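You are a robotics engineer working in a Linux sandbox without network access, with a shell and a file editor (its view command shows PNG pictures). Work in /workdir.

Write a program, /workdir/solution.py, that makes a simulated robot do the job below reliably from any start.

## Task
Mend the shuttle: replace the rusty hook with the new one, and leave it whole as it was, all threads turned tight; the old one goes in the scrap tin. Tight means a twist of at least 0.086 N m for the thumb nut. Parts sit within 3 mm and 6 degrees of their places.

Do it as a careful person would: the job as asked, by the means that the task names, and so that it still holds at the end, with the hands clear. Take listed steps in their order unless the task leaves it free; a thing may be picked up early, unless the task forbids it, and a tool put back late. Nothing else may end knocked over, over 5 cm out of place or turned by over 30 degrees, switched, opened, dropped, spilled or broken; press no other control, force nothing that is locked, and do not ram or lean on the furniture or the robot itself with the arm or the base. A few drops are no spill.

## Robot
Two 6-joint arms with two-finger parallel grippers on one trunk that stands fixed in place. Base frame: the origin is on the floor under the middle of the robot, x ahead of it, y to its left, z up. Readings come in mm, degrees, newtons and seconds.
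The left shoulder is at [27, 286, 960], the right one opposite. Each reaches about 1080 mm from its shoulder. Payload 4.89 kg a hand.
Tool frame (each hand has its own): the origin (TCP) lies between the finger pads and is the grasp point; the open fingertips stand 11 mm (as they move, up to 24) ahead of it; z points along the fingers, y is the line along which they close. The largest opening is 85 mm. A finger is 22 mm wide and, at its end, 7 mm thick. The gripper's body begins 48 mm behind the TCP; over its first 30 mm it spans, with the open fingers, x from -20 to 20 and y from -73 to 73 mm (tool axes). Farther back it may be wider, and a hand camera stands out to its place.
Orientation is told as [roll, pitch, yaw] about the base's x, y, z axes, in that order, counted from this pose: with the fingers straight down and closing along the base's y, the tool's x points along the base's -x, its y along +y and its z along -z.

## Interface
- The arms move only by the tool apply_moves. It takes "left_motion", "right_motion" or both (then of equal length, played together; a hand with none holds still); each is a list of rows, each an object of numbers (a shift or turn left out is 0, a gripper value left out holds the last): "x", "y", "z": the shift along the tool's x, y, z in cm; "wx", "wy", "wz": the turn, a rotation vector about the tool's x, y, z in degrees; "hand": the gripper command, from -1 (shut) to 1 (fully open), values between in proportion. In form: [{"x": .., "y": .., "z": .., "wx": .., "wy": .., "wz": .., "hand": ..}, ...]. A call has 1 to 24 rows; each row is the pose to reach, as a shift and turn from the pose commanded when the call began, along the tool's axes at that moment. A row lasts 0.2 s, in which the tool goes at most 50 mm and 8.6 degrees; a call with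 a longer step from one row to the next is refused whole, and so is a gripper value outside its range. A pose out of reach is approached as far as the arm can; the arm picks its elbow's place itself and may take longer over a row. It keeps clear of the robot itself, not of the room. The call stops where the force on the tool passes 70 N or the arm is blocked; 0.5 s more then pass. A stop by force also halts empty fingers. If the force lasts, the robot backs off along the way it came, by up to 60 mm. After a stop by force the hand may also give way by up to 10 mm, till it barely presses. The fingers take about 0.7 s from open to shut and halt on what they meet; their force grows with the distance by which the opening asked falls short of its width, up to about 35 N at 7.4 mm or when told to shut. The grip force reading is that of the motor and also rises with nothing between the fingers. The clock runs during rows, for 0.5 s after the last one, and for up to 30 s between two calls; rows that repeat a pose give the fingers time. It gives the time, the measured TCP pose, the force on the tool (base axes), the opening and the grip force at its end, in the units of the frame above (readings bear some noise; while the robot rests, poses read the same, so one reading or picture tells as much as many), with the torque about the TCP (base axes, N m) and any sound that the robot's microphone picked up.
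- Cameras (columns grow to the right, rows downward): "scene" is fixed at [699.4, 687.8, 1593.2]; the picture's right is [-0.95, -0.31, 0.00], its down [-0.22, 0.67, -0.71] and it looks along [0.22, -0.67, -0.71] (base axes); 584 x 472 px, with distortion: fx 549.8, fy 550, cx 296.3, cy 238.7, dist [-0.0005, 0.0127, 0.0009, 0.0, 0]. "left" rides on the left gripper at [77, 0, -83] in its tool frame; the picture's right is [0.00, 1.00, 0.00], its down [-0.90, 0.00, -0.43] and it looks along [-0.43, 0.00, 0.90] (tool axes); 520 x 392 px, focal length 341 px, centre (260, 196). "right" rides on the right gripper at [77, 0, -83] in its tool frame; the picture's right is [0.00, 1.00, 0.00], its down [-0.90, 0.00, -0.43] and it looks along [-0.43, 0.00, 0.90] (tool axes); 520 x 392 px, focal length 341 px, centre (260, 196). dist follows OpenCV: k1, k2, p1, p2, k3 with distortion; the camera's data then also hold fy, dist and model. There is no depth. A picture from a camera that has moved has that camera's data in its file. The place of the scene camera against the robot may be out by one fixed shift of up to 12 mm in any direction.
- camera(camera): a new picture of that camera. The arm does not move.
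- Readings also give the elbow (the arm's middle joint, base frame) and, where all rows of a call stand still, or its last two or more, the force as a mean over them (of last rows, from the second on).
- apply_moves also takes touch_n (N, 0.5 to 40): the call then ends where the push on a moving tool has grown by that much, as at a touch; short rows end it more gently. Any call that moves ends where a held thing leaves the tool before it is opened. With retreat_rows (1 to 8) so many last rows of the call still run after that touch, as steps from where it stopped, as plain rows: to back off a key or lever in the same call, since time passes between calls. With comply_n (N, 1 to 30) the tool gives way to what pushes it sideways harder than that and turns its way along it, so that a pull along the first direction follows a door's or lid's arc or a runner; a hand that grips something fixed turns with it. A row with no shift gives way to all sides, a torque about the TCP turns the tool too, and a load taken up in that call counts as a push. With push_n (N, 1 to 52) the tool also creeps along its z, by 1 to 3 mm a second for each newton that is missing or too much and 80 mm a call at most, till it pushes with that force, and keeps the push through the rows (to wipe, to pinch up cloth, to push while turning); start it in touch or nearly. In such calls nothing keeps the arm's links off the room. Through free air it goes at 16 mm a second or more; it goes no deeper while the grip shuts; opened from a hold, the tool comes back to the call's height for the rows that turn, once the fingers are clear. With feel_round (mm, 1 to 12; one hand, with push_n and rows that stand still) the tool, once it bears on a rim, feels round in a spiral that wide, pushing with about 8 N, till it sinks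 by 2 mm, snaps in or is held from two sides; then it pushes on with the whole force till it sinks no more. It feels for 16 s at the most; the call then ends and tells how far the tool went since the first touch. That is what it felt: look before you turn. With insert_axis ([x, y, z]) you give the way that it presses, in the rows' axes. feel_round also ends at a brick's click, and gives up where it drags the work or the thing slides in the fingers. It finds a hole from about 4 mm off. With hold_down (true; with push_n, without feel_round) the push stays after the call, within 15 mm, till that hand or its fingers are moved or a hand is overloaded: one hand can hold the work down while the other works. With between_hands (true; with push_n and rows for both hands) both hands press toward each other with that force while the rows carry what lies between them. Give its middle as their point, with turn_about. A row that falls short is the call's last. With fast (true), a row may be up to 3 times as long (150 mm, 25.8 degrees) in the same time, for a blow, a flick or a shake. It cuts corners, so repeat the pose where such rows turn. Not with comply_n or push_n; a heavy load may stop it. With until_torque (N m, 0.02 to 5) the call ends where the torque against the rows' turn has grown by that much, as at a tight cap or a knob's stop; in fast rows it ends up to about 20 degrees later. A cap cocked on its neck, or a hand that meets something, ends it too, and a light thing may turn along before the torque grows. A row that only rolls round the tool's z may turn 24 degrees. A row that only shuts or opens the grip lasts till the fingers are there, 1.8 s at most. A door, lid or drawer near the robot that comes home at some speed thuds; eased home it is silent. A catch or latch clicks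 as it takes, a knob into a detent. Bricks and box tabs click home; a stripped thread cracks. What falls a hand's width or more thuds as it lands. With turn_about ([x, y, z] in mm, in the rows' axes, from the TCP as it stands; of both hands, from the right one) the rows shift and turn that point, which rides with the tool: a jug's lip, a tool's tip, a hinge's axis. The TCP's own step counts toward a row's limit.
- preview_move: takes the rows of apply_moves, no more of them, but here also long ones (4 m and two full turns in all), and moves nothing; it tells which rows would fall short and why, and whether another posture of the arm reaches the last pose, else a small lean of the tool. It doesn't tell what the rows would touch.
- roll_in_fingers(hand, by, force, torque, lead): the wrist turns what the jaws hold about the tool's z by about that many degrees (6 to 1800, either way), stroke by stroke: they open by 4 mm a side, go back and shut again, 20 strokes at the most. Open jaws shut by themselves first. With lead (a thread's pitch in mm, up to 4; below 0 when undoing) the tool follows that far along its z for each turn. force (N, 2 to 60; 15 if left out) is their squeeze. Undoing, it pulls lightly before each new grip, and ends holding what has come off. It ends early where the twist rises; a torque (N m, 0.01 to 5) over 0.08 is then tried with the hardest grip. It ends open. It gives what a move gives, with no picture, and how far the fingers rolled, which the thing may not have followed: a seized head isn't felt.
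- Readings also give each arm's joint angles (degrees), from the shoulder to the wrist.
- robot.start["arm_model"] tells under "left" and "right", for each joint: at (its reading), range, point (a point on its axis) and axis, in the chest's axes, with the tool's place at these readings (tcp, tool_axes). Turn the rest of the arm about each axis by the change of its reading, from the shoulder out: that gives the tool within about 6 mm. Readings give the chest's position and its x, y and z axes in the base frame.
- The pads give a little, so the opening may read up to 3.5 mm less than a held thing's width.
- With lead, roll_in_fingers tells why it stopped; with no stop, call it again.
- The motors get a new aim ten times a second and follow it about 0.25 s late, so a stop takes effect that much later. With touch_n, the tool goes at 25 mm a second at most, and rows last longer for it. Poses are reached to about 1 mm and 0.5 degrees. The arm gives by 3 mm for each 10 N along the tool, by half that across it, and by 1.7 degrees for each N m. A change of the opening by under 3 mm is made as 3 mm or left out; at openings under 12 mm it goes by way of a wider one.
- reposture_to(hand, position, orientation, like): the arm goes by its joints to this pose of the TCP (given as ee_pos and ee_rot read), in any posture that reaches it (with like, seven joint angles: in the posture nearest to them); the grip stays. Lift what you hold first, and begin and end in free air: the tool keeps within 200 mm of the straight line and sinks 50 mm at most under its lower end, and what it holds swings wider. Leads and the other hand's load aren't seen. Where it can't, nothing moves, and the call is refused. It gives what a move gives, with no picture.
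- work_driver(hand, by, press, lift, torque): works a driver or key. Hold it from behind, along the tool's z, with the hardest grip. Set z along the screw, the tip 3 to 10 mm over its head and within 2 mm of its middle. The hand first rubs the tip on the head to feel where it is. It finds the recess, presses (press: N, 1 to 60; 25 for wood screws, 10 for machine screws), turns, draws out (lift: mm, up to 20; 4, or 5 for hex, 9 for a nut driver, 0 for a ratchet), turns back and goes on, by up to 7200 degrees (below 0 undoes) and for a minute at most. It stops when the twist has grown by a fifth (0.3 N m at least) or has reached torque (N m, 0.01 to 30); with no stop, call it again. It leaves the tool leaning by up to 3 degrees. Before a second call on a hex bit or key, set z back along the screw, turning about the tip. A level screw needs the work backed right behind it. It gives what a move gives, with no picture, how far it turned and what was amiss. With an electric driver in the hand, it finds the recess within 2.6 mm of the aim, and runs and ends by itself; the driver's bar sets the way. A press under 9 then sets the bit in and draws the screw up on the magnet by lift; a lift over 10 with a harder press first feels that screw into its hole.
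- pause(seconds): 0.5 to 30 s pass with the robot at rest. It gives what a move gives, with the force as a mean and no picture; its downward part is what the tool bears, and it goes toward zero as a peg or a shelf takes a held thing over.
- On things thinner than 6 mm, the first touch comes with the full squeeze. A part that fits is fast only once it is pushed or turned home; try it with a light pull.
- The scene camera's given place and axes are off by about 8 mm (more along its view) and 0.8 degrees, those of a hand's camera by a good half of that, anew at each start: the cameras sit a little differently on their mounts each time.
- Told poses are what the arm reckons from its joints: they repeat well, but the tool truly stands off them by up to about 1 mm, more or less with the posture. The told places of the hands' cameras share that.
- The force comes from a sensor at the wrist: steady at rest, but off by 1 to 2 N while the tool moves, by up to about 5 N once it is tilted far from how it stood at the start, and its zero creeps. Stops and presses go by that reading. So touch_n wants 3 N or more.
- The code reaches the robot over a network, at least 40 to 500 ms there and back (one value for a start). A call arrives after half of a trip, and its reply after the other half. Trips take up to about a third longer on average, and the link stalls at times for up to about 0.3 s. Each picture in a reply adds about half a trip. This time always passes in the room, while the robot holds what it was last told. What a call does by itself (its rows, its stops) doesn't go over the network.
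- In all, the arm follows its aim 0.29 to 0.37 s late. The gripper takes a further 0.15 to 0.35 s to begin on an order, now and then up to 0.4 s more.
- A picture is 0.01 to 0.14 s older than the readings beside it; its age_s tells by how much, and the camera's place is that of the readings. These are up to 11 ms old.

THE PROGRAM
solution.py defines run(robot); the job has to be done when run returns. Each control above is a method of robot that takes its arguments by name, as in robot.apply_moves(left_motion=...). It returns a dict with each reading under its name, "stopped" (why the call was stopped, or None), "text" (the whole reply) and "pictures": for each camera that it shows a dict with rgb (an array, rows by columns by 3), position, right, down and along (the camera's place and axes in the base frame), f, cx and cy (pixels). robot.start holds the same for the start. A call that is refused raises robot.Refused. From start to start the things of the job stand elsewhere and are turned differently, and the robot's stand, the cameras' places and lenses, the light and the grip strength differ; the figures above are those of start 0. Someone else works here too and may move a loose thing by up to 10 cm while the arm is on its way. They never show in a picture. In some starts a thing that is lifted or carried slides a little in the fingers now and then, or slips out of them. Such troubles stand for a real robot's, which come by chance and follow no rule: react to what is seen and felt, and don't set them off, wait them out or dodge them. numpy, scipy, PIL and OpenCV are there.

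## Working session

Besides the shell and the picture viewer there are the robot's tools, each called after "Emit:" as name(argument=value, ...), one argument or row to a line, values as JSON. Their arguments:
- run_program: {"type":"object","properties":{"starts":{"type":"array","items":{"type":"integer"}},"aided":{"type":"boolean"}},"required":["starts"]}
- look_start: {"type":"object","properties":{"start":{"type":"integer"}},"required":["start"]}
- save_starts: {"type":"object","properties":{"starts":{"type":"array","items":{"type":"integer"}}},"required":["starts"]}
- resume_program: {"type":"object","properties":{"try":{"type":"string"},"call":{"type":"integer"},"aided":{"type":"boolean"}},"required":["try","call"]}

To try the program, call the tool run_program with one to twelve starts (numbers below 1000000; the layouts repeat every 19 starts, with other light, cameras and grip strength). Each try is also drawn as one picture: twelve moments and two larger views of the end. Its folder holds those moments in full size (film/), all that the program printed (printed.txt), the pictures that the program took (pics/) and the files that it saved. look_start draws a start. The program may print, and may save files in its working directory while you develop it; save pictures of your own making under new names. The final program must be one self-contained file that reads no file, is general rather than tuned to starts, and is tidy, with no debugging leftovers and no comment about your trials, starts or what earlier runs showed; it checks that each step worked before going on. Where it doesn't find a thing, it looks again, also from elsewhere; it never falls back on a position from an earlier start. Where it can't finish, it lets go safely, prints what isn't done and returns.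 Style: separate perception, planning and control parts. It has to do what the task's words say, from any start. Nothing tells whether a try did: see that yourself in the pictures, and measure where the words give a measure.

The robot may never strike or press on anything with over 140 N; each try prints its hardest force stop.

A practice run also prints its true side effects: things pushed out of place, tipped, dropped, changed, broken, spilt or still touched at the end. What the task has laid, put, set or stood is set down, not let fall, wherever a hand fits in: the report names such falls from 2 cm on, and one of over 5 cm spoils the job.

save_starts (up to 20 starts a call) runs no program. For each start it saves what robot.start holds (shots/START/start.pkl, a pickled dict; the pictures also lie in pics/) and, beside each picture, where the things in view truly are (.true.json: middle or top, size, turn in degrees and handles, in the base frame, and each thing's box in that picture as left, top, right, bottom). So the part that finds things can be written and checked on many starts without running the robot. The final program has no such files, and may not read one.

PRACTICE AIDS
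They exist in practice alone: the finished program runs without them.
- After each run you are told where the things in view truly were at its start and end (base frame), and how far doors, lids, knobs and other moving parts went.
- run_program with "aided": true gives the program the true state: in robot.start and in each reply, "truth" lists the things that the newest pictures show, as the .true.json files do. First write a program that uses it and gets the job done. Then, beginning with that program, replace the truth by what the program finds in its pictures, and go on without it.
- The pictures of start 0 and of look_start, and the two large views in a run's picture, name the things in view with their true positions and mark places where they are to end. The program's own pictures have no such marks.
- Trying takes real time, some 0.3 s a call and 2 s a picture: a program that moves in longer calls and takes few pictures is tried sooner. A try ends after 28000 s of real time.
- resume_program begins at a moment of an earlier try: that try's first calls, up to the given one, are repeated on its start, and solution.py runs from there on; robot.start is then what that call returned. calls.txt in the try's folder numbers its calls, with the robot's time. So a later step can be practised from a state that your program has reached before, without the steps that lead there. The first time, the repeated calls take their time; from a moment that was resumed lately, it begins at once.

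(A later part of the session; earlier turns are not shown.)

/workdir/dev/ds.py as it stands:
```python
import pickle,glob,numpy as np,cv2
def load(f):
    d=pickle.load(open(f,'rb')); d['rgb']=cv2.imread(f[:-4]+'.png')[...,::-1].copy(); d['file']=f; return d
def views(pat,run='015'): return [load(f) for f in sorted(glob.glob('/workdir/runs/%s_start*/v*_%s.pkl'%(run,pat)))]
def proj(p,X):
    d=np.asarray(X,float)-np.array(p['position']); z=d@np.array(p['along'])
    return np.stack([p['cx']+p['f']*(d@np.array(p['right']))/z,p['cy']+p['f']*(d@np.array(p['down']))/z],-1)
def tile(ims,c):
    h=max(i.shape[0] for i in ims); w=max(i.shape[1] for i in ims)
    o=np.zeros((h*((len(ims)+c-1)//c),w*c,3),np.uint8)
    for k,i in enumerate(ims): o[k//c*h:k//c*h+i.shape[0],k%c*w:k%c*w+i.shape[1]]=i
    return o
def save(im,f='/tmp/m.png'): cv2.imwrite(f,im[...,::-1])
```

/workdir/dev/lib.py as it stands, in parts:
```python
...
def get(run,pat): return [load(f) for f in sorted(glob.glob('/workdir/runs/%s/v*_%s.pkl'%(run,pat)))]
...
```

```bash
cd /workdir; cat dev/lib.py; cat dev/aided1.py; cat dev/kin.py
```

```text
import sys,glob,os; sys.path.insert(0,'/workdir/dev')
from ds import load,views as dsviews,tile,save
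import pickle
for _f in sorted(glob.glob('/workdir/src/[a-z]_*.py')): exec(compile(open(_f).read(),_f,'exec'))
np.set_printoptions(suppress=True,precision=2,linewidth=170)
R0=np.diag([-1.,1,-1])
def pic(d): return dict(d['pic'],rgb=d['rgb'])
def toolpose(d): return Pose(d['p'],turn(*d['rpy'])@R0)
_m={}
def mount(run,side):
    f='/workdir/runs/%s/mount_%s.pkl'%(run,side)
    if (run,side) not in _m:
        if os.path.exists(f): _m[run,side]=Pose(*pickle.load(open(f,'rb')))
        else:
            ds=[d for d in map(load,sorted(glob.glob('/workdir/runs/%s/v*_cal.pkl'%run))) if d['side']==side]
            m=_m[run,side]=calibrate_mount([(pic(d),d['w']) for d in ds]); pickle.dump((m.p,m.R),open(f,'wb'))
    return _m[run,side]
def view(d,m=None): return View(pic(d),toolpose(d),d['w'],m or mount(d['file'].split('/')[3],d['side']))
def get(run,pat): return [load(f) for f in sorted(glob.glob('/workdir/runs/%s/v*_%s.pkl'%(run,pat)))]
RUNS=[r.split('/')[-1] for r in sorted(glob.glob('/workdir/runs/01[45]_start*'))]
def tpose(t): return Pose(t['centre'],turn(z=t['yaw']+90))
def truth(d,name,near=None):
    c=[t for t in d['truth'] if name in t['name'] and 'centre' in t]; near=d['p'] if near is None else near
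    return min(c,key=lambda t:np.linalg.norm(np.array(t['centre'][:2])-near[:2])) if c else None
def overlay(d,v,items,scale=3,box=None):
    box=box or (0,0,520,392); im=cv2.resize(d['rgb'][box[1]:box[3],box[0]:box[2]],None,fx=scale,fy=scale,interpolation=cv2.INTER_CUBIC)
    for k,(sh,po) in enumerate(items):
        pc=v.outline(sh,po,[it for j,it in enumerate(items) if j!=k],4)[0]
        for p in v.project(po(pc[:,0])):
            p=(p-box[:2]+0.5)*scale-0.5; cv2.circle(im,(int(p[0]*16),int(p[1]*16)),18,(0,255,0),-1,cv2.LINE_AA,4)
    return im
def around_px(v,p,h):
    u=v.project(np.array(p,float)).astype(int); u=np.clip(u,h,[520-h,392-h]); return (u[0]-h,u[1]-h,u[0]+h,u[1]+h)
def dm(m):
    return np.r_[m.p-CAMERA_MOUNT.p,Rotation.from_matrix(m.R@CAMERA_MOUNT.R.T).as_rotvec(degrees=True)]
K={'nut':(nut_kind(),'thumb nut'),'bobbin':(bobbin_kind(),'wound bobbin'),'case':(case_kind(),'bobbin case'),'new':(hook_kind('steel'),'new hook'),'old':(hook_kind('rust'),'rusty hook'),'ring':(ring_kind(),'race ring'),'cover':(cover_kind(),'shuttle cover')}
def per_edge(v,sh,po,others=(),reach=2.5):
    out={}
    items=[('c',c) for c in sh.circles]+[('r',r) for r in sh.rods]
    for k,(t,e) in enumerate(items):
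        s=Shape(sh.skin); s.solids=sh.solids; s.circles=[e] if t=='c' else []; s.rods=[e] if t=='r' else []
        eye=po.inverse()(v.camera.p); pc=s.edges(eye,3*v.mm_per_pixel(po.p)); pc=pc[v.shows(po(pc[:,0]),others)]
        if len(pc)<3: continue
        px,n=v.trace(po(pc)); q,st=v.snap(px,n,reach)
        if t=='c':
            c=np.array([0,e[2],e[1]]); d=unit(pc[:,0]-c); dr=((v.project(po(pc[:,0]+d*0.1))-px)*n).sum(1)/0.1; dz=((v.project(po(pc[:,0]+UP*0.1))-px)*n).sum(1)/0.1
            out['c r%.1f z%.1f y%.0f'%e]=np.c_[dr,dz,((q-px)*n).sum(1),st]
        else:
            d=pc[:,0]-(e[0]+e[1])/2 if e[2] and abs(e[0][0])+abs(e[1][0])==0 else pc[:,0].copy(); w=unit(e[1]-e[0]); d=d-np.outer(d@w,w); d[:,2]=0; d=unit(d)
            dr=((v.project(po(pc[:,0]+d*0.1))-px)*n).sum(1)/0.1; dz=((v.project(po(pc[:,0]+UP*0.1))-px)*n).sum(1)/0.1
            out['l %s %s'%(e[0],e[1])]=np.c_[dr,dz,((q-px)*n).sum(1),st]
    return out
def report(acc):
    for k,a in acc.items():
        a=np.concatenate(a); w=np.clip(a[:,3]/10,0,1); x=np.zeros(2)
        for _ in range(8):
            W=w/(1+((a[:,2]-a[:,:2]@x)/0.5)**2); x=np.linalg.solve(a[:,:2].T@(a[:,:2]*W[:,None])+np.diag([1,len(a)*0.02]),a[:,:2].T@(W*a[:,2]))
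        print('    ',k,'n',len(a),'dr,dz',x,'str %.0f'%np.median(a[:,3]),'mad %.2f'%np.median(abs(a[:,2]-a[:,:2]@x)))
import builtins, pickle, os
import numpy as np
from scipy.spatial.transform import Rotation as Rot
_f=open('log.txt','w')
def log(*a): builtins.print(*a,file=_f,flush=True)
np.set_printoptions(suppress=True,precision=1)
R0=np.diag([-1.,1,-1])
def rot(yaw,pitch=0,roll=0): return Rot.from_euler('xyz',[roll,pitch,yaw],degrees=True).as_matrix()@R0
def tip(w): return np.interp(w,[0,12,25,38,50,58,70,85.2],[23.7,23.9,23.6,22.6,20.9,19.2,16,11])
def stretch(hand,P,R):
    sg=1 if hand=='left' else -1
    W=np.array(P)-242*R[:,2]-[60,420*sg,960.]
    rho=np.hypot(*W[:2]); az=np.arctan2(W[1],W[0])+sg*np.arcsin(134/rho)
    u=np.array([np.cos(az),np.sin(az),0]); n=sg*np.array([u[1],-u[0],0])
    a=np.cross(n,R[:,2]); a*=np.sign(a@u)/np.linalg.norm(a)
    return np.linalg.norm(W-134*n-100*a),np.degrees(az)
class Abort(Exception): pass
class Link:
    def __init__(s,robot): s.robot=robot; s.r=robot.start; s.n=0; s.truth=[]
    def call(s,name,**k):
        s.r=getattr(s.robot,name)(**k)
        ex=[l for l in s.r['text'].split('\n') if not l.startswith(('time_s','left_','right_','chest','left joints','right joints','stops so far')) and 'changed by as much' not in l]
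        if ex: log('      >>',s.r['time_s'],[e[:110] for e in ex])
        return s.r
class Hand:
    def __init__(s,link,side): s.l=link; s.side=side
    def __getitem__(s,k): return s.l.r[s.side+'_'+k]
    @property
    def p(s): return np.array(s['ee_pos'])
    @property
    def rpy(s):
        r=np.array(s['ee_rot']); j=s['joint angles']; g=(j[0]-j[6])*(1 if s.side=='right' else -1)
        r[2]=g+(r[2]-g+180)%360-180; return r
    def rows(s,rows,**k): return s.l.call('apply_moves',**{s.side+'_motion':rows},**k)
    def move(s,p=None,yaw=None,pitch=0,w=None,step=45,**k):
        p=s.p if p is None else np.array(p,float); goal=np.array([0,pitch,s.rpy[2] if yaw is None else yaw],float)
        while True:
            p0,a0=s.p,s.rpy; Rc=rot(*a0[::-1])
            n=max(1,int(np.ceil(max(np.linalg.norm(p-p0)/step,np.linalg.norm(goal-a0)/8)))); m=min(n,21)
            rows=[]
            for i in range(1,m+1):
                d=Rc.T@(p-p0)*i/n/10; wv=Rot.from_matrix(Rc.T@rot(*(a0+(goal-a0)*i/n)[::-1])).as_rotvec(degrees=True)
                rows.append(dict(zip(('x','y','z','wx','wy','wz'),map(float,np.r_[d,wv]))))
                if w is not None: rows[-1]['hand']=w/42.5-1
            r=s.rows(rows+rows[-1:],**k)
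            if m==n or r['stopped']: return r
    def grip(s,w): return s.rows([{'hand':w/42.5-1}])
    def show(s,t): log('  ',t,s.l.r['time_s'],s.p,s.rpy,'F',s['ft_force'],'w',s['width'],s['finger_force'])
    def look(s,tag,cam=None):
        r=s.l.robot.camera(camera=cam or s.side); s.l.n+=1; s.l.truth=r['truth']
        pic=dict(r['pictures'][cam or s.side]); pic.pop('rgb')
        pickle.dump(dict(pic=pic,side=cam or s.side,p=s.p,rpy=s.rpy,w=s['width'],truth=r['truth'],tag=tag,t=s.l.r['time_s']),open('v%03d_%s.pkl'%(s.l.n,tag),'wb'))
        import cv2; cv2.imwrite('v%03d_%s.png'%(s.l.n,tag),r['pictures'][cam or s.side]['rgb'][...,::-1])
        return r['truth']
PARTS={'cover':('shuttle cover',58,74,40,14),'case':('bobbin case',25,38,15,12),'bobbin':('wound bobbin',20,33,12,10.5),'nut':('thumb nut',18,30,12,10.5),
       'ring':('race ring',50,64,8,7),'old':('rusty hook',23,37,15,8.5),'new':('new hook',23,37,15,8.5)}
def get(truth,name,near):
    c=[t for t in truth if t['name']==name and 'centre' in t]
    return min(c,key=lambda t:np.linalg.norm(np.array(t['centre'][:2])-near[:2])) if c else None
def run(robot):
    try: job(robot)
    except Abort as e: log('ABORT',e); print('ABORT',e)
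def job(robot):
    l=Link(robot); R=Hand(l,'right'); L=Hand(l,'left')
    for w in (85,50,20):
        l.call('apply_moves',left_motion=[{'hand':w/42.5-1}],right_motion=[{'hand':w/42.5-1}]); R.look('cal'); L.look('cal')
    L.move([620,250,1080],0,w=85); T=L.look('surveyL'); 
    hook=np.array(get(T,'new hook',np.zeros(2))['centre']); tin=np.array([t for t in T if t['name']=='scrap tin'][0].get('centre',[t for t in T if t['name']=='scrap tin'][0].get('top')))
    L.move([500,380,1100],0)
    R.move([600,-120,1080],0,w=85); S=np.array(get(R.look('surveyR'),'shuttle cover',np.zeros(2))['centre'],float); S[2]=0
    HI=935
    def travel(H,p,yaw,pitch=0,w=None,step=45):
        if H.p[2]<HI-5:
            H.move([*H.p[:2],HI],None,H.rpy[1],step=step)
        H.move([*p[:2],max(HI,p[2])],yaw,pitch,w,step)
        if p[2]<HI: H.move(p,yaw,pitch,step=step)
    def state(kind,near,T,tag):
        t=get(T,PARTS[kind][0],near); log('  ',tag,kind,t and (t['centre'],t['yaw'],t['tilt'])); return t
    def wide(H,tag):
        H.look(tag+'_scene','scene'); log('   scene truth',[(t['name'],t.get('centre'),t.get('tilt')) for t in l.truth])
    def pick(H,kind,near,yaw,pitch=0,turn=False):
        name,width,opening,height,depth=PARTS[kind]; near=np.array(near,float)
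        for k in range(4):
            z=near[2]+height/2-depth+tip(width)
            Rm=rot(yaw,pitch); back=Rm[:,2]*tip(width)
            low=np.array([near[0],near[1],near[2]+height/2-depth+11*abs(np.sin(np.radians(pitch)))])
            g=low-back+np.r_[Rm[:2,2]*12,0]
            travel(H,g+[0,0,35],yaw,pitch,opening)
            t=state(kind,near,H.look('hover_'+kind),'hover')
            if t is None: wide(H,'lost'); t=get(l.truth,name,near)
            if t is None: raise Abort('lost '+kind)
            if np.linalg.norm(t['centre'][:2]-near[:2])<2.5: break
            log('MOVED',kind,near,t['centre'],t['yaw']); near=np.array(t['centre'],float)
        if t['tilt']>10: raise Abort('tilted '+kind)
        H.move(g,yaw,pitch,step=5,touch_n=5)
        if turn:
            for k in range(6):
                r=l.call('roll_in_fingers',hand=H.side,by=-1800,force=20,lead=-0.8)
                if r['stopped']: break
        else: H.grip(0)
        H.show('gripped'); g=H.p
        H.move(g+[0,0,30 if kind!='cover' else 45],None,pitch,step=4); H.show('lifted')
        held(H,kind,'lift')
    def held(H,kind,tag):
        name,width=PARTS[kind][:2]
        t=get(H.look(tag+'_'+kind),name,H.p)
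        rel=t and rot(*H.rpy[::-1]).T@(np.array(t['centre'])-H.p)
        log('   held',tag,kind,rel,t and (t['yaw'],t['tilt']),H['width'])
        if H['width']<width-5:
            log('SLIPPED',kind,tag,H.p,t); l.call('pause',seconds=2); wide(H,'slip'); H.grip(85); travel(H,[*H.p[:2],HI],90); H.look('slip')
            t=get(l.truth,name,H.p) or t
            raise Slip(kind,t)
    class Slip(Exception): pass
    def put(H,kind,at,yaw,pitch=0,floor=740):
        name,width,opening,height,depth=PARTS[kind]
        Rm=rot(yaw,pitch); low=np.array([at[0],at[1],floor+height-depth+11*abs(np.sin(np.radians(pitch)))])
        g=low-Rm[:,2]*tip(width)+np.r_[Rm[:2,2]*12,0]
        travel(H,g+[0,0,30],yaw,pitch,step=30); held(H,kind,'carry')
        if floor>740:
            t=get(l.truth,'scrap tin',g)
            if t and np.linalg.norm(np.array(t['centre'][:2])-at[:2])>10:
                log('MOVED tin',at,t['centre']); g[:2]+=np.array(t['centre'][:2])-at[:2]; travel(H,g+[0,0,30],yaw,pitch,step=30)
        H.move(g-[0,0,8],yaw,pitch,step=2,touch_n=4); H.show('down'); H.grip(opening)
        H.move(H.p+[0,0,35],yaw,pitch,step=20); t=state(kind,g,H.look('put_'+kind),'put'); return np.array(t['centre'],float)
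    def fit(kind,at,seat,top):
        H=R; name,width,opening,height,depth=PARTS[kind]
        dz=height-depth+tip(width)
        travel(H,[*at[:2],max(top+dz+12,900)],90,step=30); held(H,kind,'carry')
        t=get(l.truth,name,H.p); off=np.array(t['centre'][:2])-H.p[:2]
        if np.linalg.norm(off)<1.0: off*=0
        m=get(l.truth,'cream sewing machine',at) or next((t_ for t_ in l.truth if 'machine' in t_['name']),None)
        if m:
            d=np.array(m['centre'][:2])-S[:2]-[69,-140]; log('   machine',d,m['yaw'])
            if abs(d).max()>0.5: at=at+np.r_[d,0]
        dy=(-90-t['yaw']+90)%180-90 if kind in('ring','cover','case') else 0
        H.move([*(at[:2]-off),top+dz+3],H.rpy[2]+dy,step=5); H.show('over'); H.look('over_'+kind)
        for k in range(2):
            H.rows([{}]*14,push_n=5,comply_n=2); H.show('pushed (want %.1f)'%(seat+dz))
            if H.p[2]<seat+dz+3.5: break
        else:
            H.rows([{}]*2,push_n=8,feel_round=3); H.show('felt')
            if H.p[2]>seat+dz+3.5: H.look('stuck_'+kind); raise Abort('stuck '+kind)
        H.look('seated_'+kind)
        if kind=='nut':
            for k in range(6):
                r=l.call('roll_in_fingers',hand=H.side,by=1800,force=20,lead=0.8,torque=0.12)
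                if r['stopped']: break
            H.grip(0); zero=np.mean([l.call('pause',seconds=1.5)['right_wrist_torque'][2] for _ in range(2)]); ts=[]
            for k in range(10):
                H.rows([{'wz':2.5}]); tq=l.call('pause',seconds=1.5)['right_wrist_torque'][2]-zero; ts.append(float(round(tq,3)))
                if tq>0.14: break
            log('   torque',zero,ts,H['width']); H.rows([{'wz':-2.}])
        H.grip(opening); H.move(H.p+[0,0,30],None,step=10); H.move(None,90); state(kind,at,H.look('fitted_'+kind),'fitted')
    def press(z,force):
        R.grip(0); R.move([S[0],S[1],z+24+8],90); R.move([S[0],S[1],z+24-3],90,step=2,touch_n=4); R.show('touch')
        for f in force:
            r=R.rows([{}]*8,push_n=f); R.show('press')
            if 'snap' in r['text']: break
        R.grip(12); R.move(R.p+[0,0,35],90); R.grip(50); R.look('pressed')
    def plan(*spots,hands=(R,L)):
        for pitch in (0,-8,-15,-22,-30,-36):
            for H in hands:
                ok=True; ys=[]
                for p in spots:
                    az=stretch(H.side,p,R0)[1]; yaw=az if pitch else (0 if abs(p[0]-S[0]+150)>20 and p[1]>S[1]+130 else (90 if H is R else -70))
                    if not pitch and p[1]<S[1]+135 and p[0]>S[0]-120: yaw=-90
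                    Rm=rot(yaw,pitch); ys.append(yaw)
                    ok&=max(stretch(H.side,np.r_[p[:2],z]-Rm[:,2]*24+np.r_[Rm[:2,2]*12,0],Rm)[0] for z in (748,915))<808
                if ok: return H,ys,pitch
        raise Abort('no reach')
    def park(H): travel(H,[500,380*(1 if H is L else -1),1050],0)
    def retry(fn,kind,near,*a,**k):
        for n in range(3):
            try: return fn(near,n)
            except Slip as e:
                t=e.args[1]
                if t is None or t['tilt']>10: raise Abort('slipped %s %s'%(kind,t))
                near=np.array(t['centre'],float)
        raise Abort('slips')
    slot={'cover':-335,'case':-235,'bobbin':-190,'nutA':-150,'nutB':-110,'ring':-30,'old':55}
    where={}
    for key,at in (('cover',[0,0,850]),('case',[0,0,856.5]),('bobbin',[0,0,855]),('nutA',[0,-38,853]),('nutB',[0,38,853]),('ring',[0,0,843])):
        kind=key.rstrip('AB'); log('OFF',key)
        def go(near,n):
            y={'bobbin':75,'ring':86}.get(kind,90); pick(R,kind,near,y,turn=kind=='nut' and n==0); return put(R,kind,S+[-153,slot[key],0],90)
        where[key]=retry(go,kind,S+at)
        if key=='cover':
            for yaw in (90,0): travel(R,S+[0,0,895],yaw,w=70); R.look('shuttle')
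    log('OFF old')
    for yaw in (-90,0): travel(R,S+[0,0,895],yaw,w=70); R.look('oldbeak')
    def go(near,n):
        pick(R,'old',near,90); return put(R,'old',S+[-153,55,0],90)
    old=retry(go,'old',S+[0,0,841.5])
    travel(R,S+[0,0,895],90,w=70); R.look('bare')
    H,ys,pitch=plan(old,tin); log('plan old',H.side,ys,pitch)
    if H is L: park(R)
    def go(near,n):
        pick(H,'old',near,ys[0],pitch); return put(H,'old',tin,ys[1],pitch,floor=744)
    retry(go,'old',old)
    H2,ys,pitch=plan(hook,S+[-153,55,747]); log('plan new',H2.side,ys,pitch)
    if H2 is not H: park(H)
    def go(near,n):
        pick(H2,'new',near,ys[0],pitch); return put(H2,'new',S+[-153,55,0],ys[1],pitch)
    where['new']=retry(go,'new',hook)
    if H2 is L: park(L)
    for key,at,seat,top in (('new',[0,0,0],834,860.5),('ring',[0,0,0],839,857.5),('nutB',[0,38,0],852,857.5),('nutA',[0,-38,0],852,857.5),('bobbin',[0,0,0],849,860.5),('case',[0,0,0],851,861),('cover',[0,0,0],831,864)):
        kind=key.rstrip('AB'); log('ON',key)
        def go(near,n):
            pick(R,kind,near,90); fit(kind,S+at,seat,top)
        retry(go,kind,where[key])
        if key=='new':
            for yaw in (0,-90): R.move(S+[0,0,895],yaw,w=70); R.look('newbeak')
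        if key=='case': press(864,(12,20,26,32))
        if key=='cover': press(870,(20,28,34,40))
    park(R); log('DONE')
from base import *
def stretch(hand,P,R):
    sg=1 if hand=='left' else -1
    B=np.array([60,420*sg,960.]); z=R[:,2]
    W=np.array(P)-242*z-B
    rho=np.hypot(*W[:2]); az=np.arctan2(W[1],W[0])+sg*np.arcsin(134/rho)
    u=np.array([np.cos(az),np.sin(az),0]); n=sg*np.array([u[1],-u[0],0])
    a=np.cross(n,z); a/=np.linalg.norm(a)
    if a@u<0 and abs(z[2])>0.3: a=-a
    return np.linalg.norm(W-134*n-100*a)
if __name__=='__main__':
    for P,r in [([969.6,195.7,968.6],[-0.2,-10.8,0.1]),([927.7,117.4,977.8],[-0.4,-7.6,0.2]),([876.2,18.0,942.6],[0,-3.6,0.2]),([941.7,227.3,919.9],[-0.3,-0.5,-1.2]),([947.4,235.4,900.1],[0,0,0]),([1081.4,137.3,1000.0],[-0.3,-49.6,0.2]),([536.2,163.3,1115.8],[0,0,0])]:
        print(stretch('left',P,rot_of(r)))
    print(np.linalg.norm([469.6-60,310.8-420,397.8]))
    for P in ([845,-50,930],[845,-50,1000],[845,-12,930],[845,50,930],[875,-50,890],[802,89,930]): print(P,stretch('right',P,R0))
```

View /workdir/start0/pics/000_scene.png

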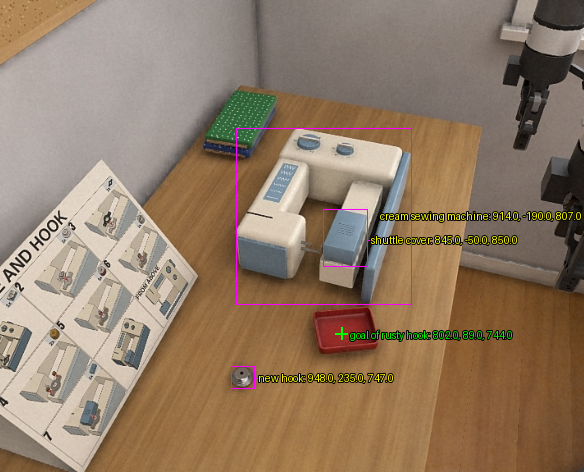

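```bash
cd /workdir; ls runs/015_start3 | head -150 | tr '\n' ' '; cat dev/ds.py; ls shots shots/0; cat runs/015_start3/log.txt | head -120
```

```text
calls.txt film film.png log.txt mount_left.pkl mount_right.pkl pics printed.txt solution.py v001_cal.pkl v001_cal.png v002_cal.pkl v002_cal.png v003_cal.pkl v003_cal.png v004_cal.pkl v004_cal.png v005_cal.pkl v005_cal.png v006_cal.pkl v006_cal.png v007_surveyL.pkl v007_surveyL.png v008_surveyR.pkl v008_surveyR.png v009_hover_cover.pkl v009_hover_cover.png v010_lift_cover.pkl v010_lift_cover.png v011_carry_cover.pkl v011_carry_cover.png v012_put_cover.pkl v012_put_cover.png v013_shuttle.pkl v013_shuttle.png v014_shuttle.pkl v014_shuttle.png v015_hover_case.pkl v015_hover_case.png v016_lift_case.pkl v016_lift_case.png v017_carry_case.pkl v017_carry_case.png v018_put_case.pkl v018_put_case.png v019_hover_bobbin.pkl v019_hover_bobbin.png v020_lift_bobbin.pkl v020_lift_bobbin.png v021_carry_bobbin.pkl v021_carry_bobbin.png v022_put_bobbin.pkl v022_put_bobbin.png v023_hover_nut.pkl v023_hover_nut.png v024_lift_nut.pkl v024_lift_nut.png v025_carry_nut.pkl v025_carry_nut.png v026_put_nut.pkl v026_put_nut.png v027_hover_nut.pkl v027_hover_nut.png v028_lift_nut.pkl v028_lift_nut.png v029_carry_nut.pkl v029_carry_nut.png v030_put_nut.pkl v030_put_nut.png v031_hover_ring.pkl v031_hover_ring.png v032_lift_ring.pkl v032_lift_ring.png v033_carry_ring.pkl v033_carry_ring.png v034_put_ring.pkl v034_put_ring.png v035_oldbeak.pkl v035_oldbeak.png v036_oldbeak.pkl v036_oldbeak.png v037_hover_old.pkl v037_hover_old.png v038_lift_old.pkl v038_lift_old.png v039_carry_old.pkl v039_carry_old.png v040_put_old.pkl v040_put_old.png v041_bare.pkl v041_bare.png v042_hover_old.pkl v042_hover_old.png v043_lift_old.pkl v043_lift_old.png v044_carry_old.pkl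 v044_carry_old.png v045_put_old.pkl v045_put_old.png v046_hover_new.pkl v046_hover_new.png v047_lift_new.pkl v047_lift_new.png v048_carry_new.pkl v048_carry_new.png v049_put_new.pkl v049_put_new.png v050_hover_new.pkl v050_hover_new.png v051_lift_new.pkl v051_lift_new.png v052_carry_new.pkl v052_carry_new.png v053_over_new.pkl v053_over_new.png v054_seated_new.pkl v054_seated_new.png v055_fitted_new.pkl v055_fitted_new.png v056_newbeak.pkl v056_newbeak.png v057_newbeak.pkl v057_newbeak.png v058_hover_ring.pkl v058_hover_ring.png v059_lift_ring.pkl v059_lift_ring.png v060_carry_ring.pkl v060_carry_ring.png v061_over_ring.pkl v061_over_ring.png v062_seated_ring.pkl v062_seated_ring.png v063_fitted_ring.pkl v063_fitted_ring.png v064_hover_nut.pkl v064_hover_nut.png v065_lift_nut.pkl v065_lift_nut.png v066_carry_nut.pkl v066_carry_nut.png v067_over_nut.pkl v067_over_nut.png v068_seated_nut.pkl v068_seated_nut.png v069_fitted_nut.pkl v069_fitted_nut.png v070_hover_nut.pkl v070_hover_nut.png v071_lift_nut.pkl import pickle,glob,numpy as np,cv2
def load(f):
    d=pickle.load(open(f,'rb')); d['rgb']=cv2.imread(f[:-4]+'.png')[...,::-1].copy(); d['file']=f; return d
def views(pat,run='015'): return [load(f) for f in sorted(glob.glob('/workdir/runs/%s_start*/v*_%s.pkl'%(run,pat)))]
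def proj(p,X):
    d=np.asarray(X,float)-np.array(p['position']); z=d@np.array(p['along'])
    return np.stack([p['cx']+p['f']*(d@np.array(p['right']))/z,p['cy']+p['f']*(d@np.array(p['down']))/z],-1)
def tile(ims,c):
    h=max(i.shape[0] for i in ims); w=max(i.shape[1] for i in ims)
    o=np.zeros((h*((len(ims)+c-1)//c),w*c,3),np.uint8)
    for k,i in enumerate(ims): o[k//c*h:k//c*h+i.shape[0],k%c*w:k%c*w+i.shape[1]]=i
    return o
def save(im,f='/tmp/m.png'): cv2.imwrite(f,im[...,::-1])
shots:
0
1
10
11
12
13
14
15
16
17
18
2
3
4
5
6
7
8
9

shots/0:
pics
start.pkl
OFF cover
   hover cover ([745.0, -100.0, 850.0], -90.0, 0)
   gripped 23.1 [ 744.8 -100.4  875.3] [ 0.   0.4 90.3] F [-2.3, -1.0, 0.5] w 58.0 41.3
      >> 26.6 ['heard: pop']
   lifted 26.6 [ 745.8 -100.6  919.4] [-0.2 -0.3 90.3] F [0.0, 0.0, -0.6] w 58.0 41.5
   held lift cover [-0.5 -0.1 25.4] (-90.0, 1) 58.0
   held carry cover [-0.4  0.4 24.7] (-90.0, 0) 58.0
   down 38.5 [ 591.9 -435.4  785.3] [-0.2  0.2 89.9] F [0.0, 0.4, 0.7] w 58.0 41.2
   put cover ([591.0, -435.0, 760.0], -90.0, 0)
OFF case
   hover case ([745.0, -100.0, 857.0], -90.0, 0)
   gripped 67.0 [ 744.8 -100.7  875.5] [ 0.   0.  89.6] F [-0.8, 0.3, 0.3] w 24.8 41.6
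      >> 69.7 ['heard: pop']
   lifted 69.7 [ 745.5 -100.   905.4] [-0.1  0.  89.6] F [-0.6, -0.2, -0.3] w 24.8 41.7
   held lift case [-0.  -0.5 18.4] (-90.0, 0) 24.8
   held carry case [-0.8  0.7 18.5] (-90.0, 0) 24.8
   down 81.2 [ 591.9 -335.2  766. ] [ 0.1 -0.1 90.1] F [0.2, 0.1, 0.9] w 24.8 42.1
   put case ([592.0, -334.0, 748.0], -90.0, 0)
OFF bobbin
   hover bobbin ([745.0, -100.0, 855.0], -90.0, 0)
   gripped 94.7 [745.1 -99.8 874.2] [ 0.2 -0.3 75.1] F [-0.7, 0.7, 0.5] w 20.0 41.4
   lifted 97.4 [745.1 -99.9 904.1] [-0.1  0.1 75.1] F [-0.2, 0.1, -0.1] w 20.0 42.3
   held lift bobbin [ 1.1 -0.2 19.1] (-93.0, 1) 20.0
   held carry bobbin [ 0.8  0.8 19.7] (-78.0, 0) 20.0
   down 108.9 [ 592.2 -290.4  765.1] [ 0.1 -0.1 89.8] F [0.0, 0.1, 1.4] w 20.0 41.6
   put bobbin ([592.0, -291.0, 746.0], -78.0, 0)
OFF nutA
   hover nut ([745.0, -138.0, 853.0], -90.0, 0)
      >> 194.8 ['fingers rolled: -790.0', 'strokes: 6']
      >> 259.6 ['fingers rolled: -720.0', 'strokes: 5']
      >> 320.1 ['fingers rolled: -720.0', 'strokes: 5', 'stopped: it has come off its thread and is still held']
   gripped 320.1 [ 745.2 -137.2  884.2] [  0.6  -0.8 159.7] F [-0.5, 0.2, 0.0] w 18.0 41.9
   lifted 322.8 [ 745.  -137.3  914.3] [ -0.1   0.  159.7] F [-0.3, 0.0, -0.3] w 18.0 41.7
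   held lift nut [ 0.2  0.7 21.3] (-22.0, 1) 18.0
   held carry nut [ 0.7  0.3 21.9] (-92.0, 1) 18.0
   down 333.9 [ 591.4 -250.6  767.3] [ 0.   0.  89.9] F [0.1, -0.1, 1.5] w 18.0 41.7
   put nut ([591.0, -251.0, 746.0], -92.0, 0)
OFF nutB
   hover nut ([745.0, -62.0, 853.0], -90.0, 0)
      >> 409.7 ['fingers rolled: -800.0', 'strokes: 5']
      >> 486.2 ['fingers rolled: -900.0', 'strokes: 6']
      >> 532.7 ['fingers rolled: -540.0', 'strokes: 4', 'stopped: it has come off its thread and is still held']
   gripped 532.7 [744.6 -61.4 884.3] [ -0.3   0.1 169.6] F [0.0, 0.8, -0.2] w 18.0 42.5
   lifted 535.3 [744.2 -61.5 914.4] [ -0.3   0.1 169.6] F [-0.7, 0.6, 0.1] w 18.0 41.5
   held lift nut [ 1.   1.4 21.4] (-10.0, 0) 18.0
   held carry nut [ 0.6  0.5 21.1] (-90.0, 1) 18.0
   down 546.5 [ 592.7 -210.1  767.3] [ 0.1  0.  89.8] F [-0.3, 0.4, 0.9] w 18.0 42.2
   put nut ([592.0, -211.0, 746.0], -90.0, 0)
OFF ring
   hover ring ([745.0, -100.0, 843.0], -90.0, 0)
   gripped 560.2 [745.1 -99.9 860.9] [-0.2  0.2 86. ] F [-0.5, 1.0, 0.7] w 50.0 41.8
   lifted 562.9 [ 744.8 -100.1  890.5] [ 0.2  0.  86. ] F [-0.3, 0.4, -0.6] w 50.0 41.9
   held lift ring [-0.1 -0.3 18.5] (-90.0, 0) 50.0
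   held carry ring [-0.4 -0.5 18.5] (-86.0, 0) 50.0
   down 573.9 [ 592.9 -130.   762. ] [-0.2 -0.2 89.8] F [-0.6, 0.4, 0.9] w 50.0 41.8
   put ring ([593.0, -130.0, 744.0], -86.0, 0)
OFF old
   hover old ([745.0, -100.0, 841.0], -90.0, 0)
   gripped 604.8 [ 744.8 -100.2  863.9] [-0.3  0.2 90.2] F [-0.6, 0.4, 0.9] w 22.8 41.3
   lifted 607.5 [ 745.  -100.1  893.6] [ 0.3 -0.1 90.2] F [-0.3, -0.1, -0.2] w 22.8 41.9
   held lift old [-0.1 -0.1 22.6] (-90.0, 1) 22.8
   held carry old [-0.5 -0.  21.9] (-90.0, 0) 22.8
   down 618.3 [592.6 -44.8 769.9] [ 0.  -0.2 90.1] F [-0.5, 0.7, 0.7] w 22.8 41.3
   put old ([592.0, -44.0, 747.0], -90.0, 0)
plan old left [-70, 0] 0
   hover old ([592.0, -44.0, 747.0], -90.0, 0)
   gripped 641.2 [592.3 -43.6 770.1] [ -0.1  -0.2 -70. ] F [0.0, 0.2, 0.8] w 24.0 42.6
   lifted 643.9 [591.7 -43.9 799.2] [  0.4   0.2 -70. ] F [0.2, 0.2, -0.3] w 24.0 41.7
   held lift old [-0.6  1.  22.2] (-90.0, 1) 24.0
   held carry old [-1.9  1.4 23. ] (-20.0, 0) 24.0
   down 656.2 [758.5 169.7 774.3] [-0.3  0.1 -0.1] F [0.3, 0.3, 1.2] w 24.0 42.3
   put old ([760.0, 171.0, 751.0], -20.0, 0)
plan new left [0, -70] 0
   hover new ([822.0, 38.0, 747.0], -49.0, 0)
   gripped 669.2 [822.3  38.  770.1] [ 0.2 -0.4 -0.2] F [0.2, -0.1, 0.7] w 24.0 41.4
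   lifted 671.9 [822.4  38.1 800. ] [ 0.   0.1 -0.2] F [0.1, 0.2, 0.0] w 24.0 41.8
   held lift new [ 0.4  0.9 23. ] (-49.0, 0) 24.0
   held carry new [ 1.3  0.6 22.6] (-119.0, 1) 24.0
   down 684.0 [592.  -45.3 770.4] [ -0.1   0.  -70.2] F [0.3, 0.0, 1.1] w 24.0 41.9
   put new ([592.0, -44.0, 747.0], -118.0, 0)
ON new
   hover new ([592.0, -44.0, 747.0], -118.0, 0)
   gripped 701.6 [591.7 -44.1 770. ] [ 0.   0.1 89.9] F [-0.2, 0.3, 0.5] w 23.6 41.9
   lifted 704.3 [591.7 -44.  799.8] [ 0.   0.1 89.9] F [0.0, 0.4, 0.0] w 23.6 41.9
   held lift new [-1.  -0.3 22.8] (-119.0, 0) 23.6
   held carry new [-0.7 -0.7 22.4] (-118.0, 0) 23.6
   machine [0. 0.] -90.0
   over 712.4 [744.9 -99.8 894.1] [ 0.   0.  90.4] F [-0.4, 0.7, -0.3] w 23.6 41.5
   pushed (want 864.1) 716.4 [ 744.8 -100.1  870.7] [-0.1  0.  90.4] F [-0.5, 0.1, -0.1] w 23.6 41.1
   pushed (want 864.1) 720.1 [ 744.7 -100.1  864. ] [ 0.   0.  90.4] F [-0.8, -0.4, 5.1] w 23.6 41.6
   fitted new ([745.0, -100.0, 841.0], -119.0, 0)
ON ring
   hover ring ([593.0, -130.0, 744.0], -86.0, 0)
   gripped 748.3 [ 593.5 -130.3  761.8] [ 0.   0.3 89.8] F [-0.2, 0.6, 1.0] w 49.6 41.8
   lifted 751.0 [ 593.2 -130.3  792.5] [ 0.1 -0.2 89.8] F [-0.5, 0.9, -0.6] w 49.6 41.3
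   held lift ring [-0.2  0.2 17.5] (-86.0, 1) 49.6
   held carry ring [ 0.3 -0.6 18.3] (-86.0, 1) 49.6
   machine [0. 0.] -90.0
   over 759.4 [ 744.3 -100.1  882.3] [-0.1  0.1 86.2] F [-0.2, 0.4, -0.1] w 49.6 42.0
   pushed (want 860.9) 763.4 [ 744.8 -100.   861.1] [-0.1  0.1 86.2] F [-0.7, 0.1, 5.1] w 49.6 41.7
   fitted ring ([745.0, -100.0, 843.0], -90.0, 0)
ON nutB
   hover nut ([592.0, -211.0, 746.0], -90.0, 0)
   gripped 779.1 [ 592.7 -210.6  765.7] [ 0.  -0.1 90.1] F [-0.2, 0.4, 0.7] w 18.0 41.5
   lifted 781.8 [ 592.3 -210.6  795.5] [ 0.  -0.1 90.1] F [-0.1, 0.5, -0.2] w 18.0 41.5
   held lift nut [ 0.4  0.3 19.5] (-90.0, 0) 18.0
   held carry nut [ 0.2  0.  19.8] (-90.0, 0) 18.0
   machine [0. 0.] -90.0
   over 790.4 [745.5 -62.6 886.1] [-0.1  0.2 89.8] F [-0.1, 0.6, 0.3] w 18.0 41.8
   pushed (want 877.3) 794.4 [744.8 -61.8 877.8] [-0.1  0.2 89.8] F [-1.0, 1.3, 4.5] w 18.0 42.0
      >> 860.4 ['fingers rolled: 1120.0', 'strokes: 7']
      >> 923.4 ['fingers rolled: 900.0', 'strokes: 6']
      >> 949.6 ['fingers rolled: 127.0', 'strokes: 3', 'stopped: the twist at the wrist rose to the torque asked for']
   torque 0.05 [0.01, 0.04, 0.04, 0.05, 0.06, 0.04, 0.07, 0.04, 0.03, 0.03] 18.0
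   fitted nut ([745.0, -62.0, 853.0], -125.0, 0)
ON nutA
   hover nut ([591.0, -251.0, 746.0], -92.0, 0)
   gripped 1008.2 [ 590.8 -250.6  765.4] [ 0.  0. 90.] F [0.0, 0.2, 0.7] w 18.0 41.6
   lifted 1010.9 [ 591.1 -251.   795.3] [ 0.1  0.  90. ] F [-0.4, 0.2, 0.0] w 18.0 41.1
   held lift nut [ 1.   0.1 19.3] (-92.0, 0) 18.0
```

```bash
cd /workdir; cat > /tmp/a.py <<'E'
exec(open('/workdir/dev/lib.py').read())
ims=[]
for run in ['015_start3','015_start7','015_start12','015_start16']:
    for tag in ['surveyL','surveyR','hover_cover']:
        ims.append(get(run,tag)[0]['rgb'])
save(tile(ims,3))
E
python /tmp/a.py
```

```text
(no output)
```

View /tmp/m.png

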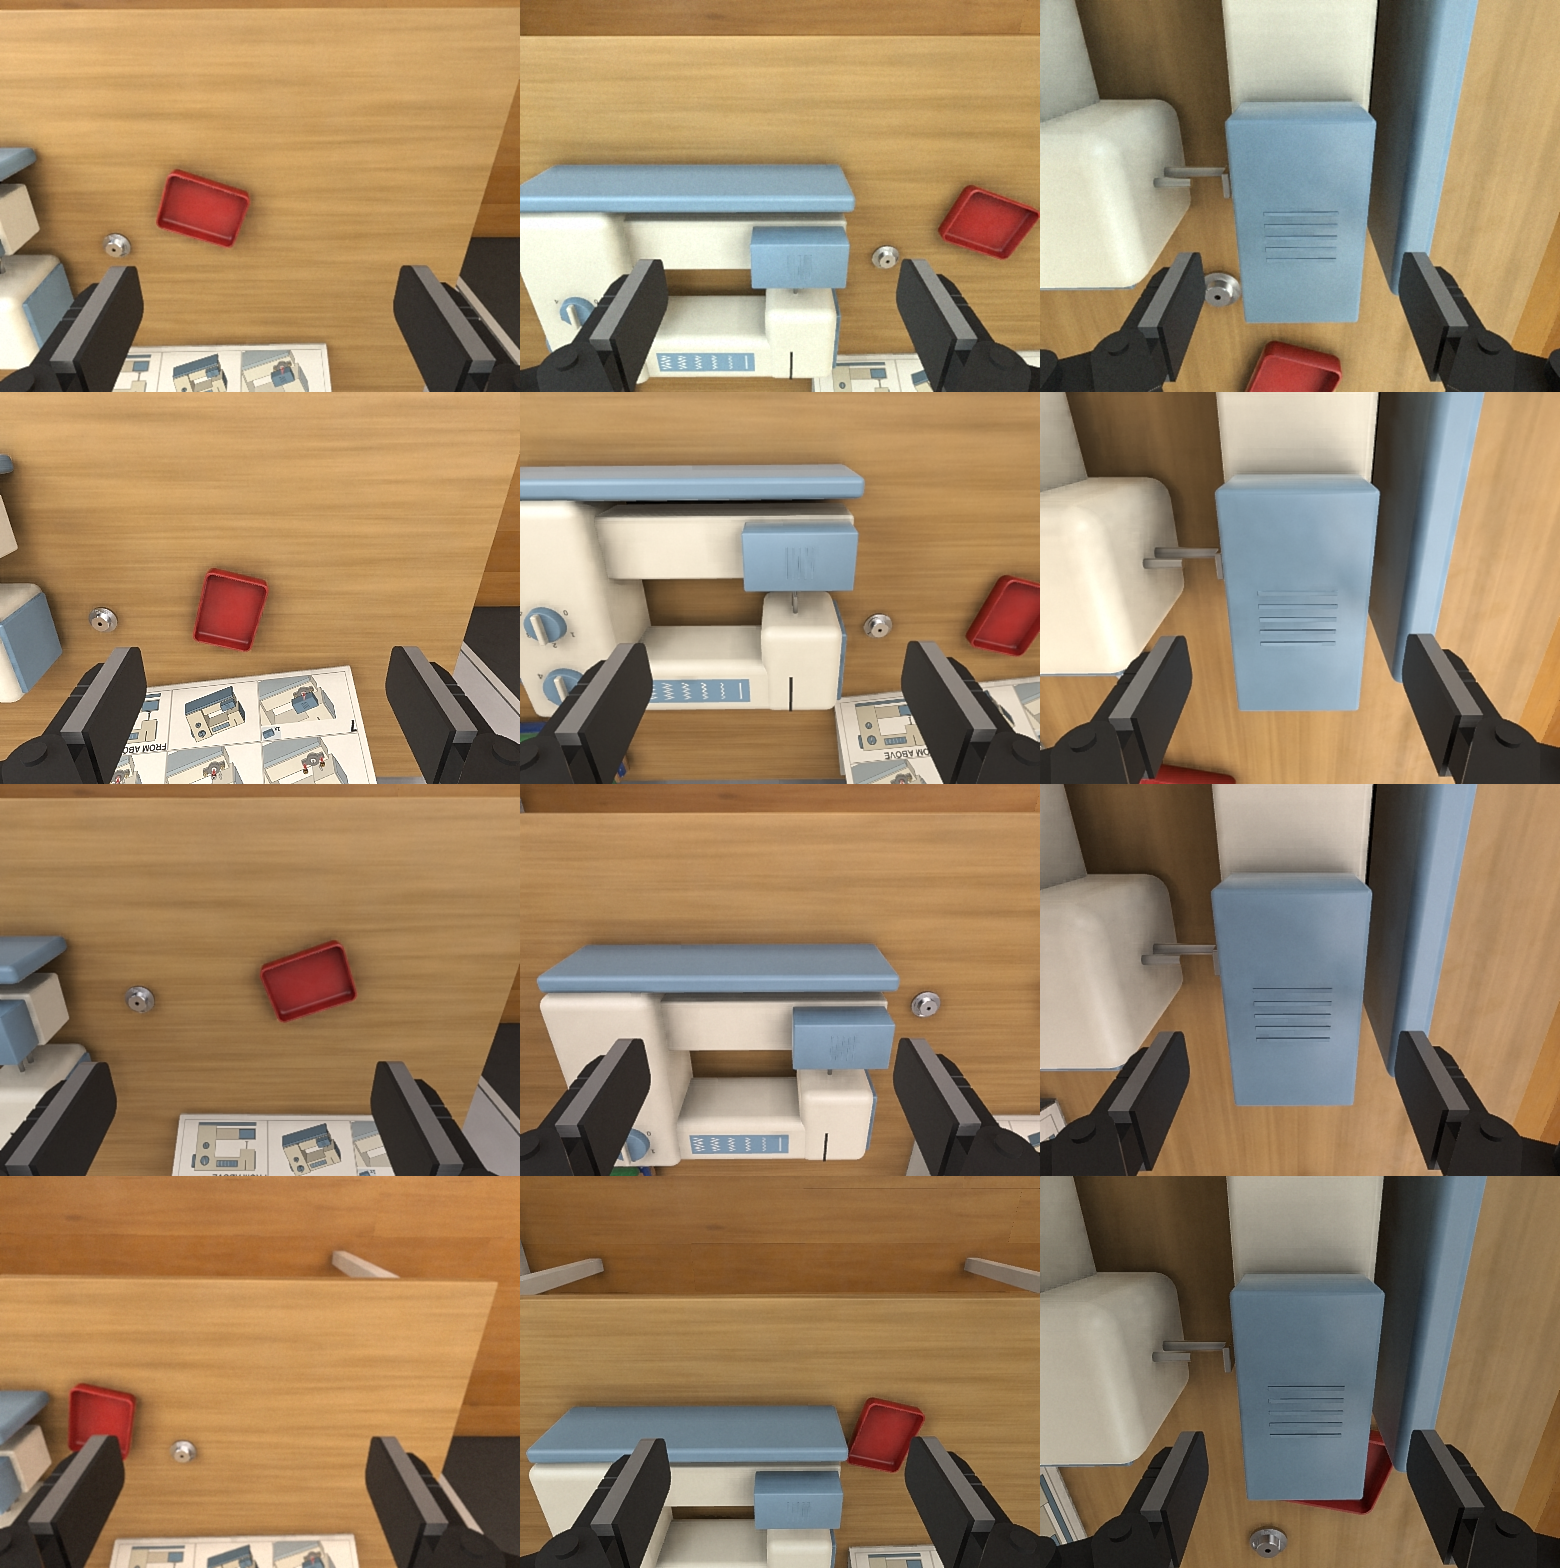

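```bash
cd /workdir; cat dev/p_tight.py; for r in 016_start6 017_start6; do ls runs/$r; cat runs/$r/printed.txt | cut -c1-220 | head -70; done
```

```text
def run(robot):
    A=Arm(robot,'right')
    def st(tag,look=True):
        r=A.r; y=''
        if look:
            y=[t['yaw'] for t in robot.camera(camera='right')['truth'] if 'nut' in t['name'] and t['centre'][2]>800]
        print(tag,r['right_ee_rot'][2],r['right_ft_force'],r['right_wrist_torque'][2],r['right_width'],y,[l for l in r['text'].split('\n') if 'heard' in l],(r['stopped'] or '')[:70])
    A.grip(0); st('shut')
    for tq in (0.12,0.16,0.16,0.2):
        A.rows([{'wz':1.5*(i+1)} for i in range(24)],until_torque=tq); st('until %.2f'%tq)
        A.grip(28); A.go(None,[0,0,A.r['right_ee_rot'][2]+45],hold=1); A.grip(0); st('regrip',False)
    for k in range(12):
        A.rows([{'wz':4.},{'wz':8.}]); st('%d'%k)
    A.grip(30)
calls.txt
film
film.png
pics
printed.txt
solution.py
open [644.9, -62.5, 874.5] [0.0, 0.2, -54.0] [0.0, 0.0, 0.4] [0.0, -0.03, -0.02] 27.6 [([645.0, -62.0, 853.0], -100.0)] []
shut [644.9, -62.5, 874.6] [0.0, 0.2, -54.0] [-0.2, 0.2, 0.6] [-0.04, -0.04, -0.01] 18.0 [([645.0, -62.0, 853.0], -100.0)] []
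0 0.12 [644.9, -62.5, 874.6] [0.0, 0.2, -58.1] [-0.2, 0.0, 0.8] [-0.03, -0.06, 0.03] 18.0 [([645.0, -62.0, 853.0], -104.0)] []
1 0.17 [644.9, -62.5, 874.5] [0.0, 0.2, -62.2] [0.8, 0.7, 0.6] [-0.1, -0.02, 0.04] 18.0 [([645.0, -62.0, 853.0], -108.0)] []
2 0.18 [644.9, -62.4, 874.5] [0.0, 0.2, -66.2] [0.1, 0.6, 0.4] [-0.13, 0.12, 0.0] 18.0 [([645.0, -62.0, 853.0], -110.0)] []
3 0.10 [644.9, -62.4, 874.5] [-0.1, 0.2, -70.4] [0.0, 0.5, 0.9] [-0.06, 0.05, -0.03] 18.0 [([645.0, -62.0, 853.0], -110.0)] []
4 0.07 [644.9, -62.3, 874.5] [-0.1, 0.2, -74.2] [-1.9, 0.2, 1.4] [-0.02, -0.18, -0.01] 17.7 [([645.0, -62.0, 853.0], -110.0)] []
5 0.01 [644.9, -62.3, 874.5] [-0.1, 0.2, -78.2] [0.9, 0.6, 0.5] [-0.02, -0.07, -0.04] 17.7 [([645.0, -62.0, 853.0], -110.0)] []
6 -0.07 [644.9, -62.3, 874.5] [-0.1, 0.2, -82.2] [0.0, 0.6, 0.7] [-0.07, -0.09, -0.12] 17.1 [([645.0, -62.0, 853.0], -110.0)] []
7 0.10 [644.9, -62.3, 874.5] [-0.1, 0.2, -86.2] [-0.3, 0.3, 0.7] [-0.03, -0.09, 0.01] 16.7 [([645.0, -62.0, 853.0], -110.0)] []
8 0.20 [644.9, -62.2, 874.5] [-0.1, 0.2, -90.1] [-1.5, -0.2, 1.3] [-0.11, -0.25, 0.06] 16.7 [([645.0, -62.0, 853.0], -112.0)] []
9 0.28 [644.9, -62.2, 874.4] [0.0, 0.2, -94.0] [0.1, 1.0, 0.5] [-0.08, -0.06, 0.07] 16.7 [([645.0, -62.0, 853.0], -115.0)] []
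10 0.26 [644.9, -62.1, 874.4] [0.0, 0.2, -97.9] [-1.5, 0.8, 1.0] [-0.05, -0.11, 0.14] 16.7 [([645.0, -62.0, 853.0], -118.0)] []
11 0.34 [644.9, -62.0, 874.4] [0.0, 0.2, -101.9] [-0.2, 0.4, 0.2] [0.09, -0.01, 0.14] 16.7 [([645.0, -62.0, 853.0], -122.0)] []
open [644.9, -62.0, 874.5] [0.0, 0.2, -102.4] [-0.6, 0.0, 0.5] [-0.02, -0.11, -0.01] 29.4 [([645.0, -62.0, 853.0], -122.0)] []
calls.txt
film
film.png
pics
printed.txt
solution.py
shut -54.0 [-0.3, 0.0, 0.4] 0.0 18.0 [-100.0] [] 
until 0.12 -55.1 [0.1, 0.7, 0.3] -0.11 18.0 [-101.0] [] stopped in row 3 (right hand): the torque grew by the amount asked; th
regrip -10.0 [-0.4, -0.4, 1.1] 0.0 18.0  [] 
until 0.16 -13.2 [-1.2, -0.4, 1.7] -0.12 18.0 [-104.0] [] stopped in row 3 (right hand): the torque grew by the amount asked; th
regrip 32.0 [-0.3, 0.3, 0.6] -0.01 18.0  [] 
until 0.16 30.3 [-0.9, -0.3, 0.9] -0.13 18.0 [-106.0] [] stopped in row 3 (right hand): the torque grew by the amount asked; th
regrip 75.5 [-1.1, 0.3, 0.7] -0.01 18.0  [] 
until 0.20 45.9 [-0.3, 0.0, 0.6] -0.15 16.7 [-111.0] [] stopped in row 21 (right hand): the torque grew by the amount asked; t
regrip 91.1 [-3.3, -0.4, 1.7] -0.01 16.7  [] 
0 83.8 [-0.7, 0.4, 1.0] 0.28 16.7 [-117.0] [] 
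1 76.0 [-0.5, 0.1, 0.8] 0.34 16.7 [-123.0] [] 
2 68.0 [0.1, -0.4, 0.7] 0.36 17.1 [-129.0] [] 
3 59.6 [0.2, 0.4, 0.6] 0.23 17.7 [-129.0] [] 
4 51.4 [-0.2, 0.5, 0.9] 0.19 18.0 [-130.0] [] 
5 43.4 [0.1, 0.4, 0.4] 0.06 17.7 [-130.0] [] 
6 35.2 [-1.2, 0.0, 0.8] -0.03 17.1 [-130.0] [] 
7 27.4 [-0.8, 0.0, 1.6] 0.2 16.7 [-130.0] [] 
8 19.8 [-0.8, -0.5, 1.0] 0.3 17.1 [-130.0] [] 
9 12.0 [-0.9, -0.6, 0.9] 0.24 17.7 [-130.0] [] 
10 3.7 [-0.4, -0.9, 0.8] 0.1 18.0 [-130.0] [] 
11 -4.6 [-0.6, -0.9, 0.8] 0.05 17.7 [-130.0] [] 
```

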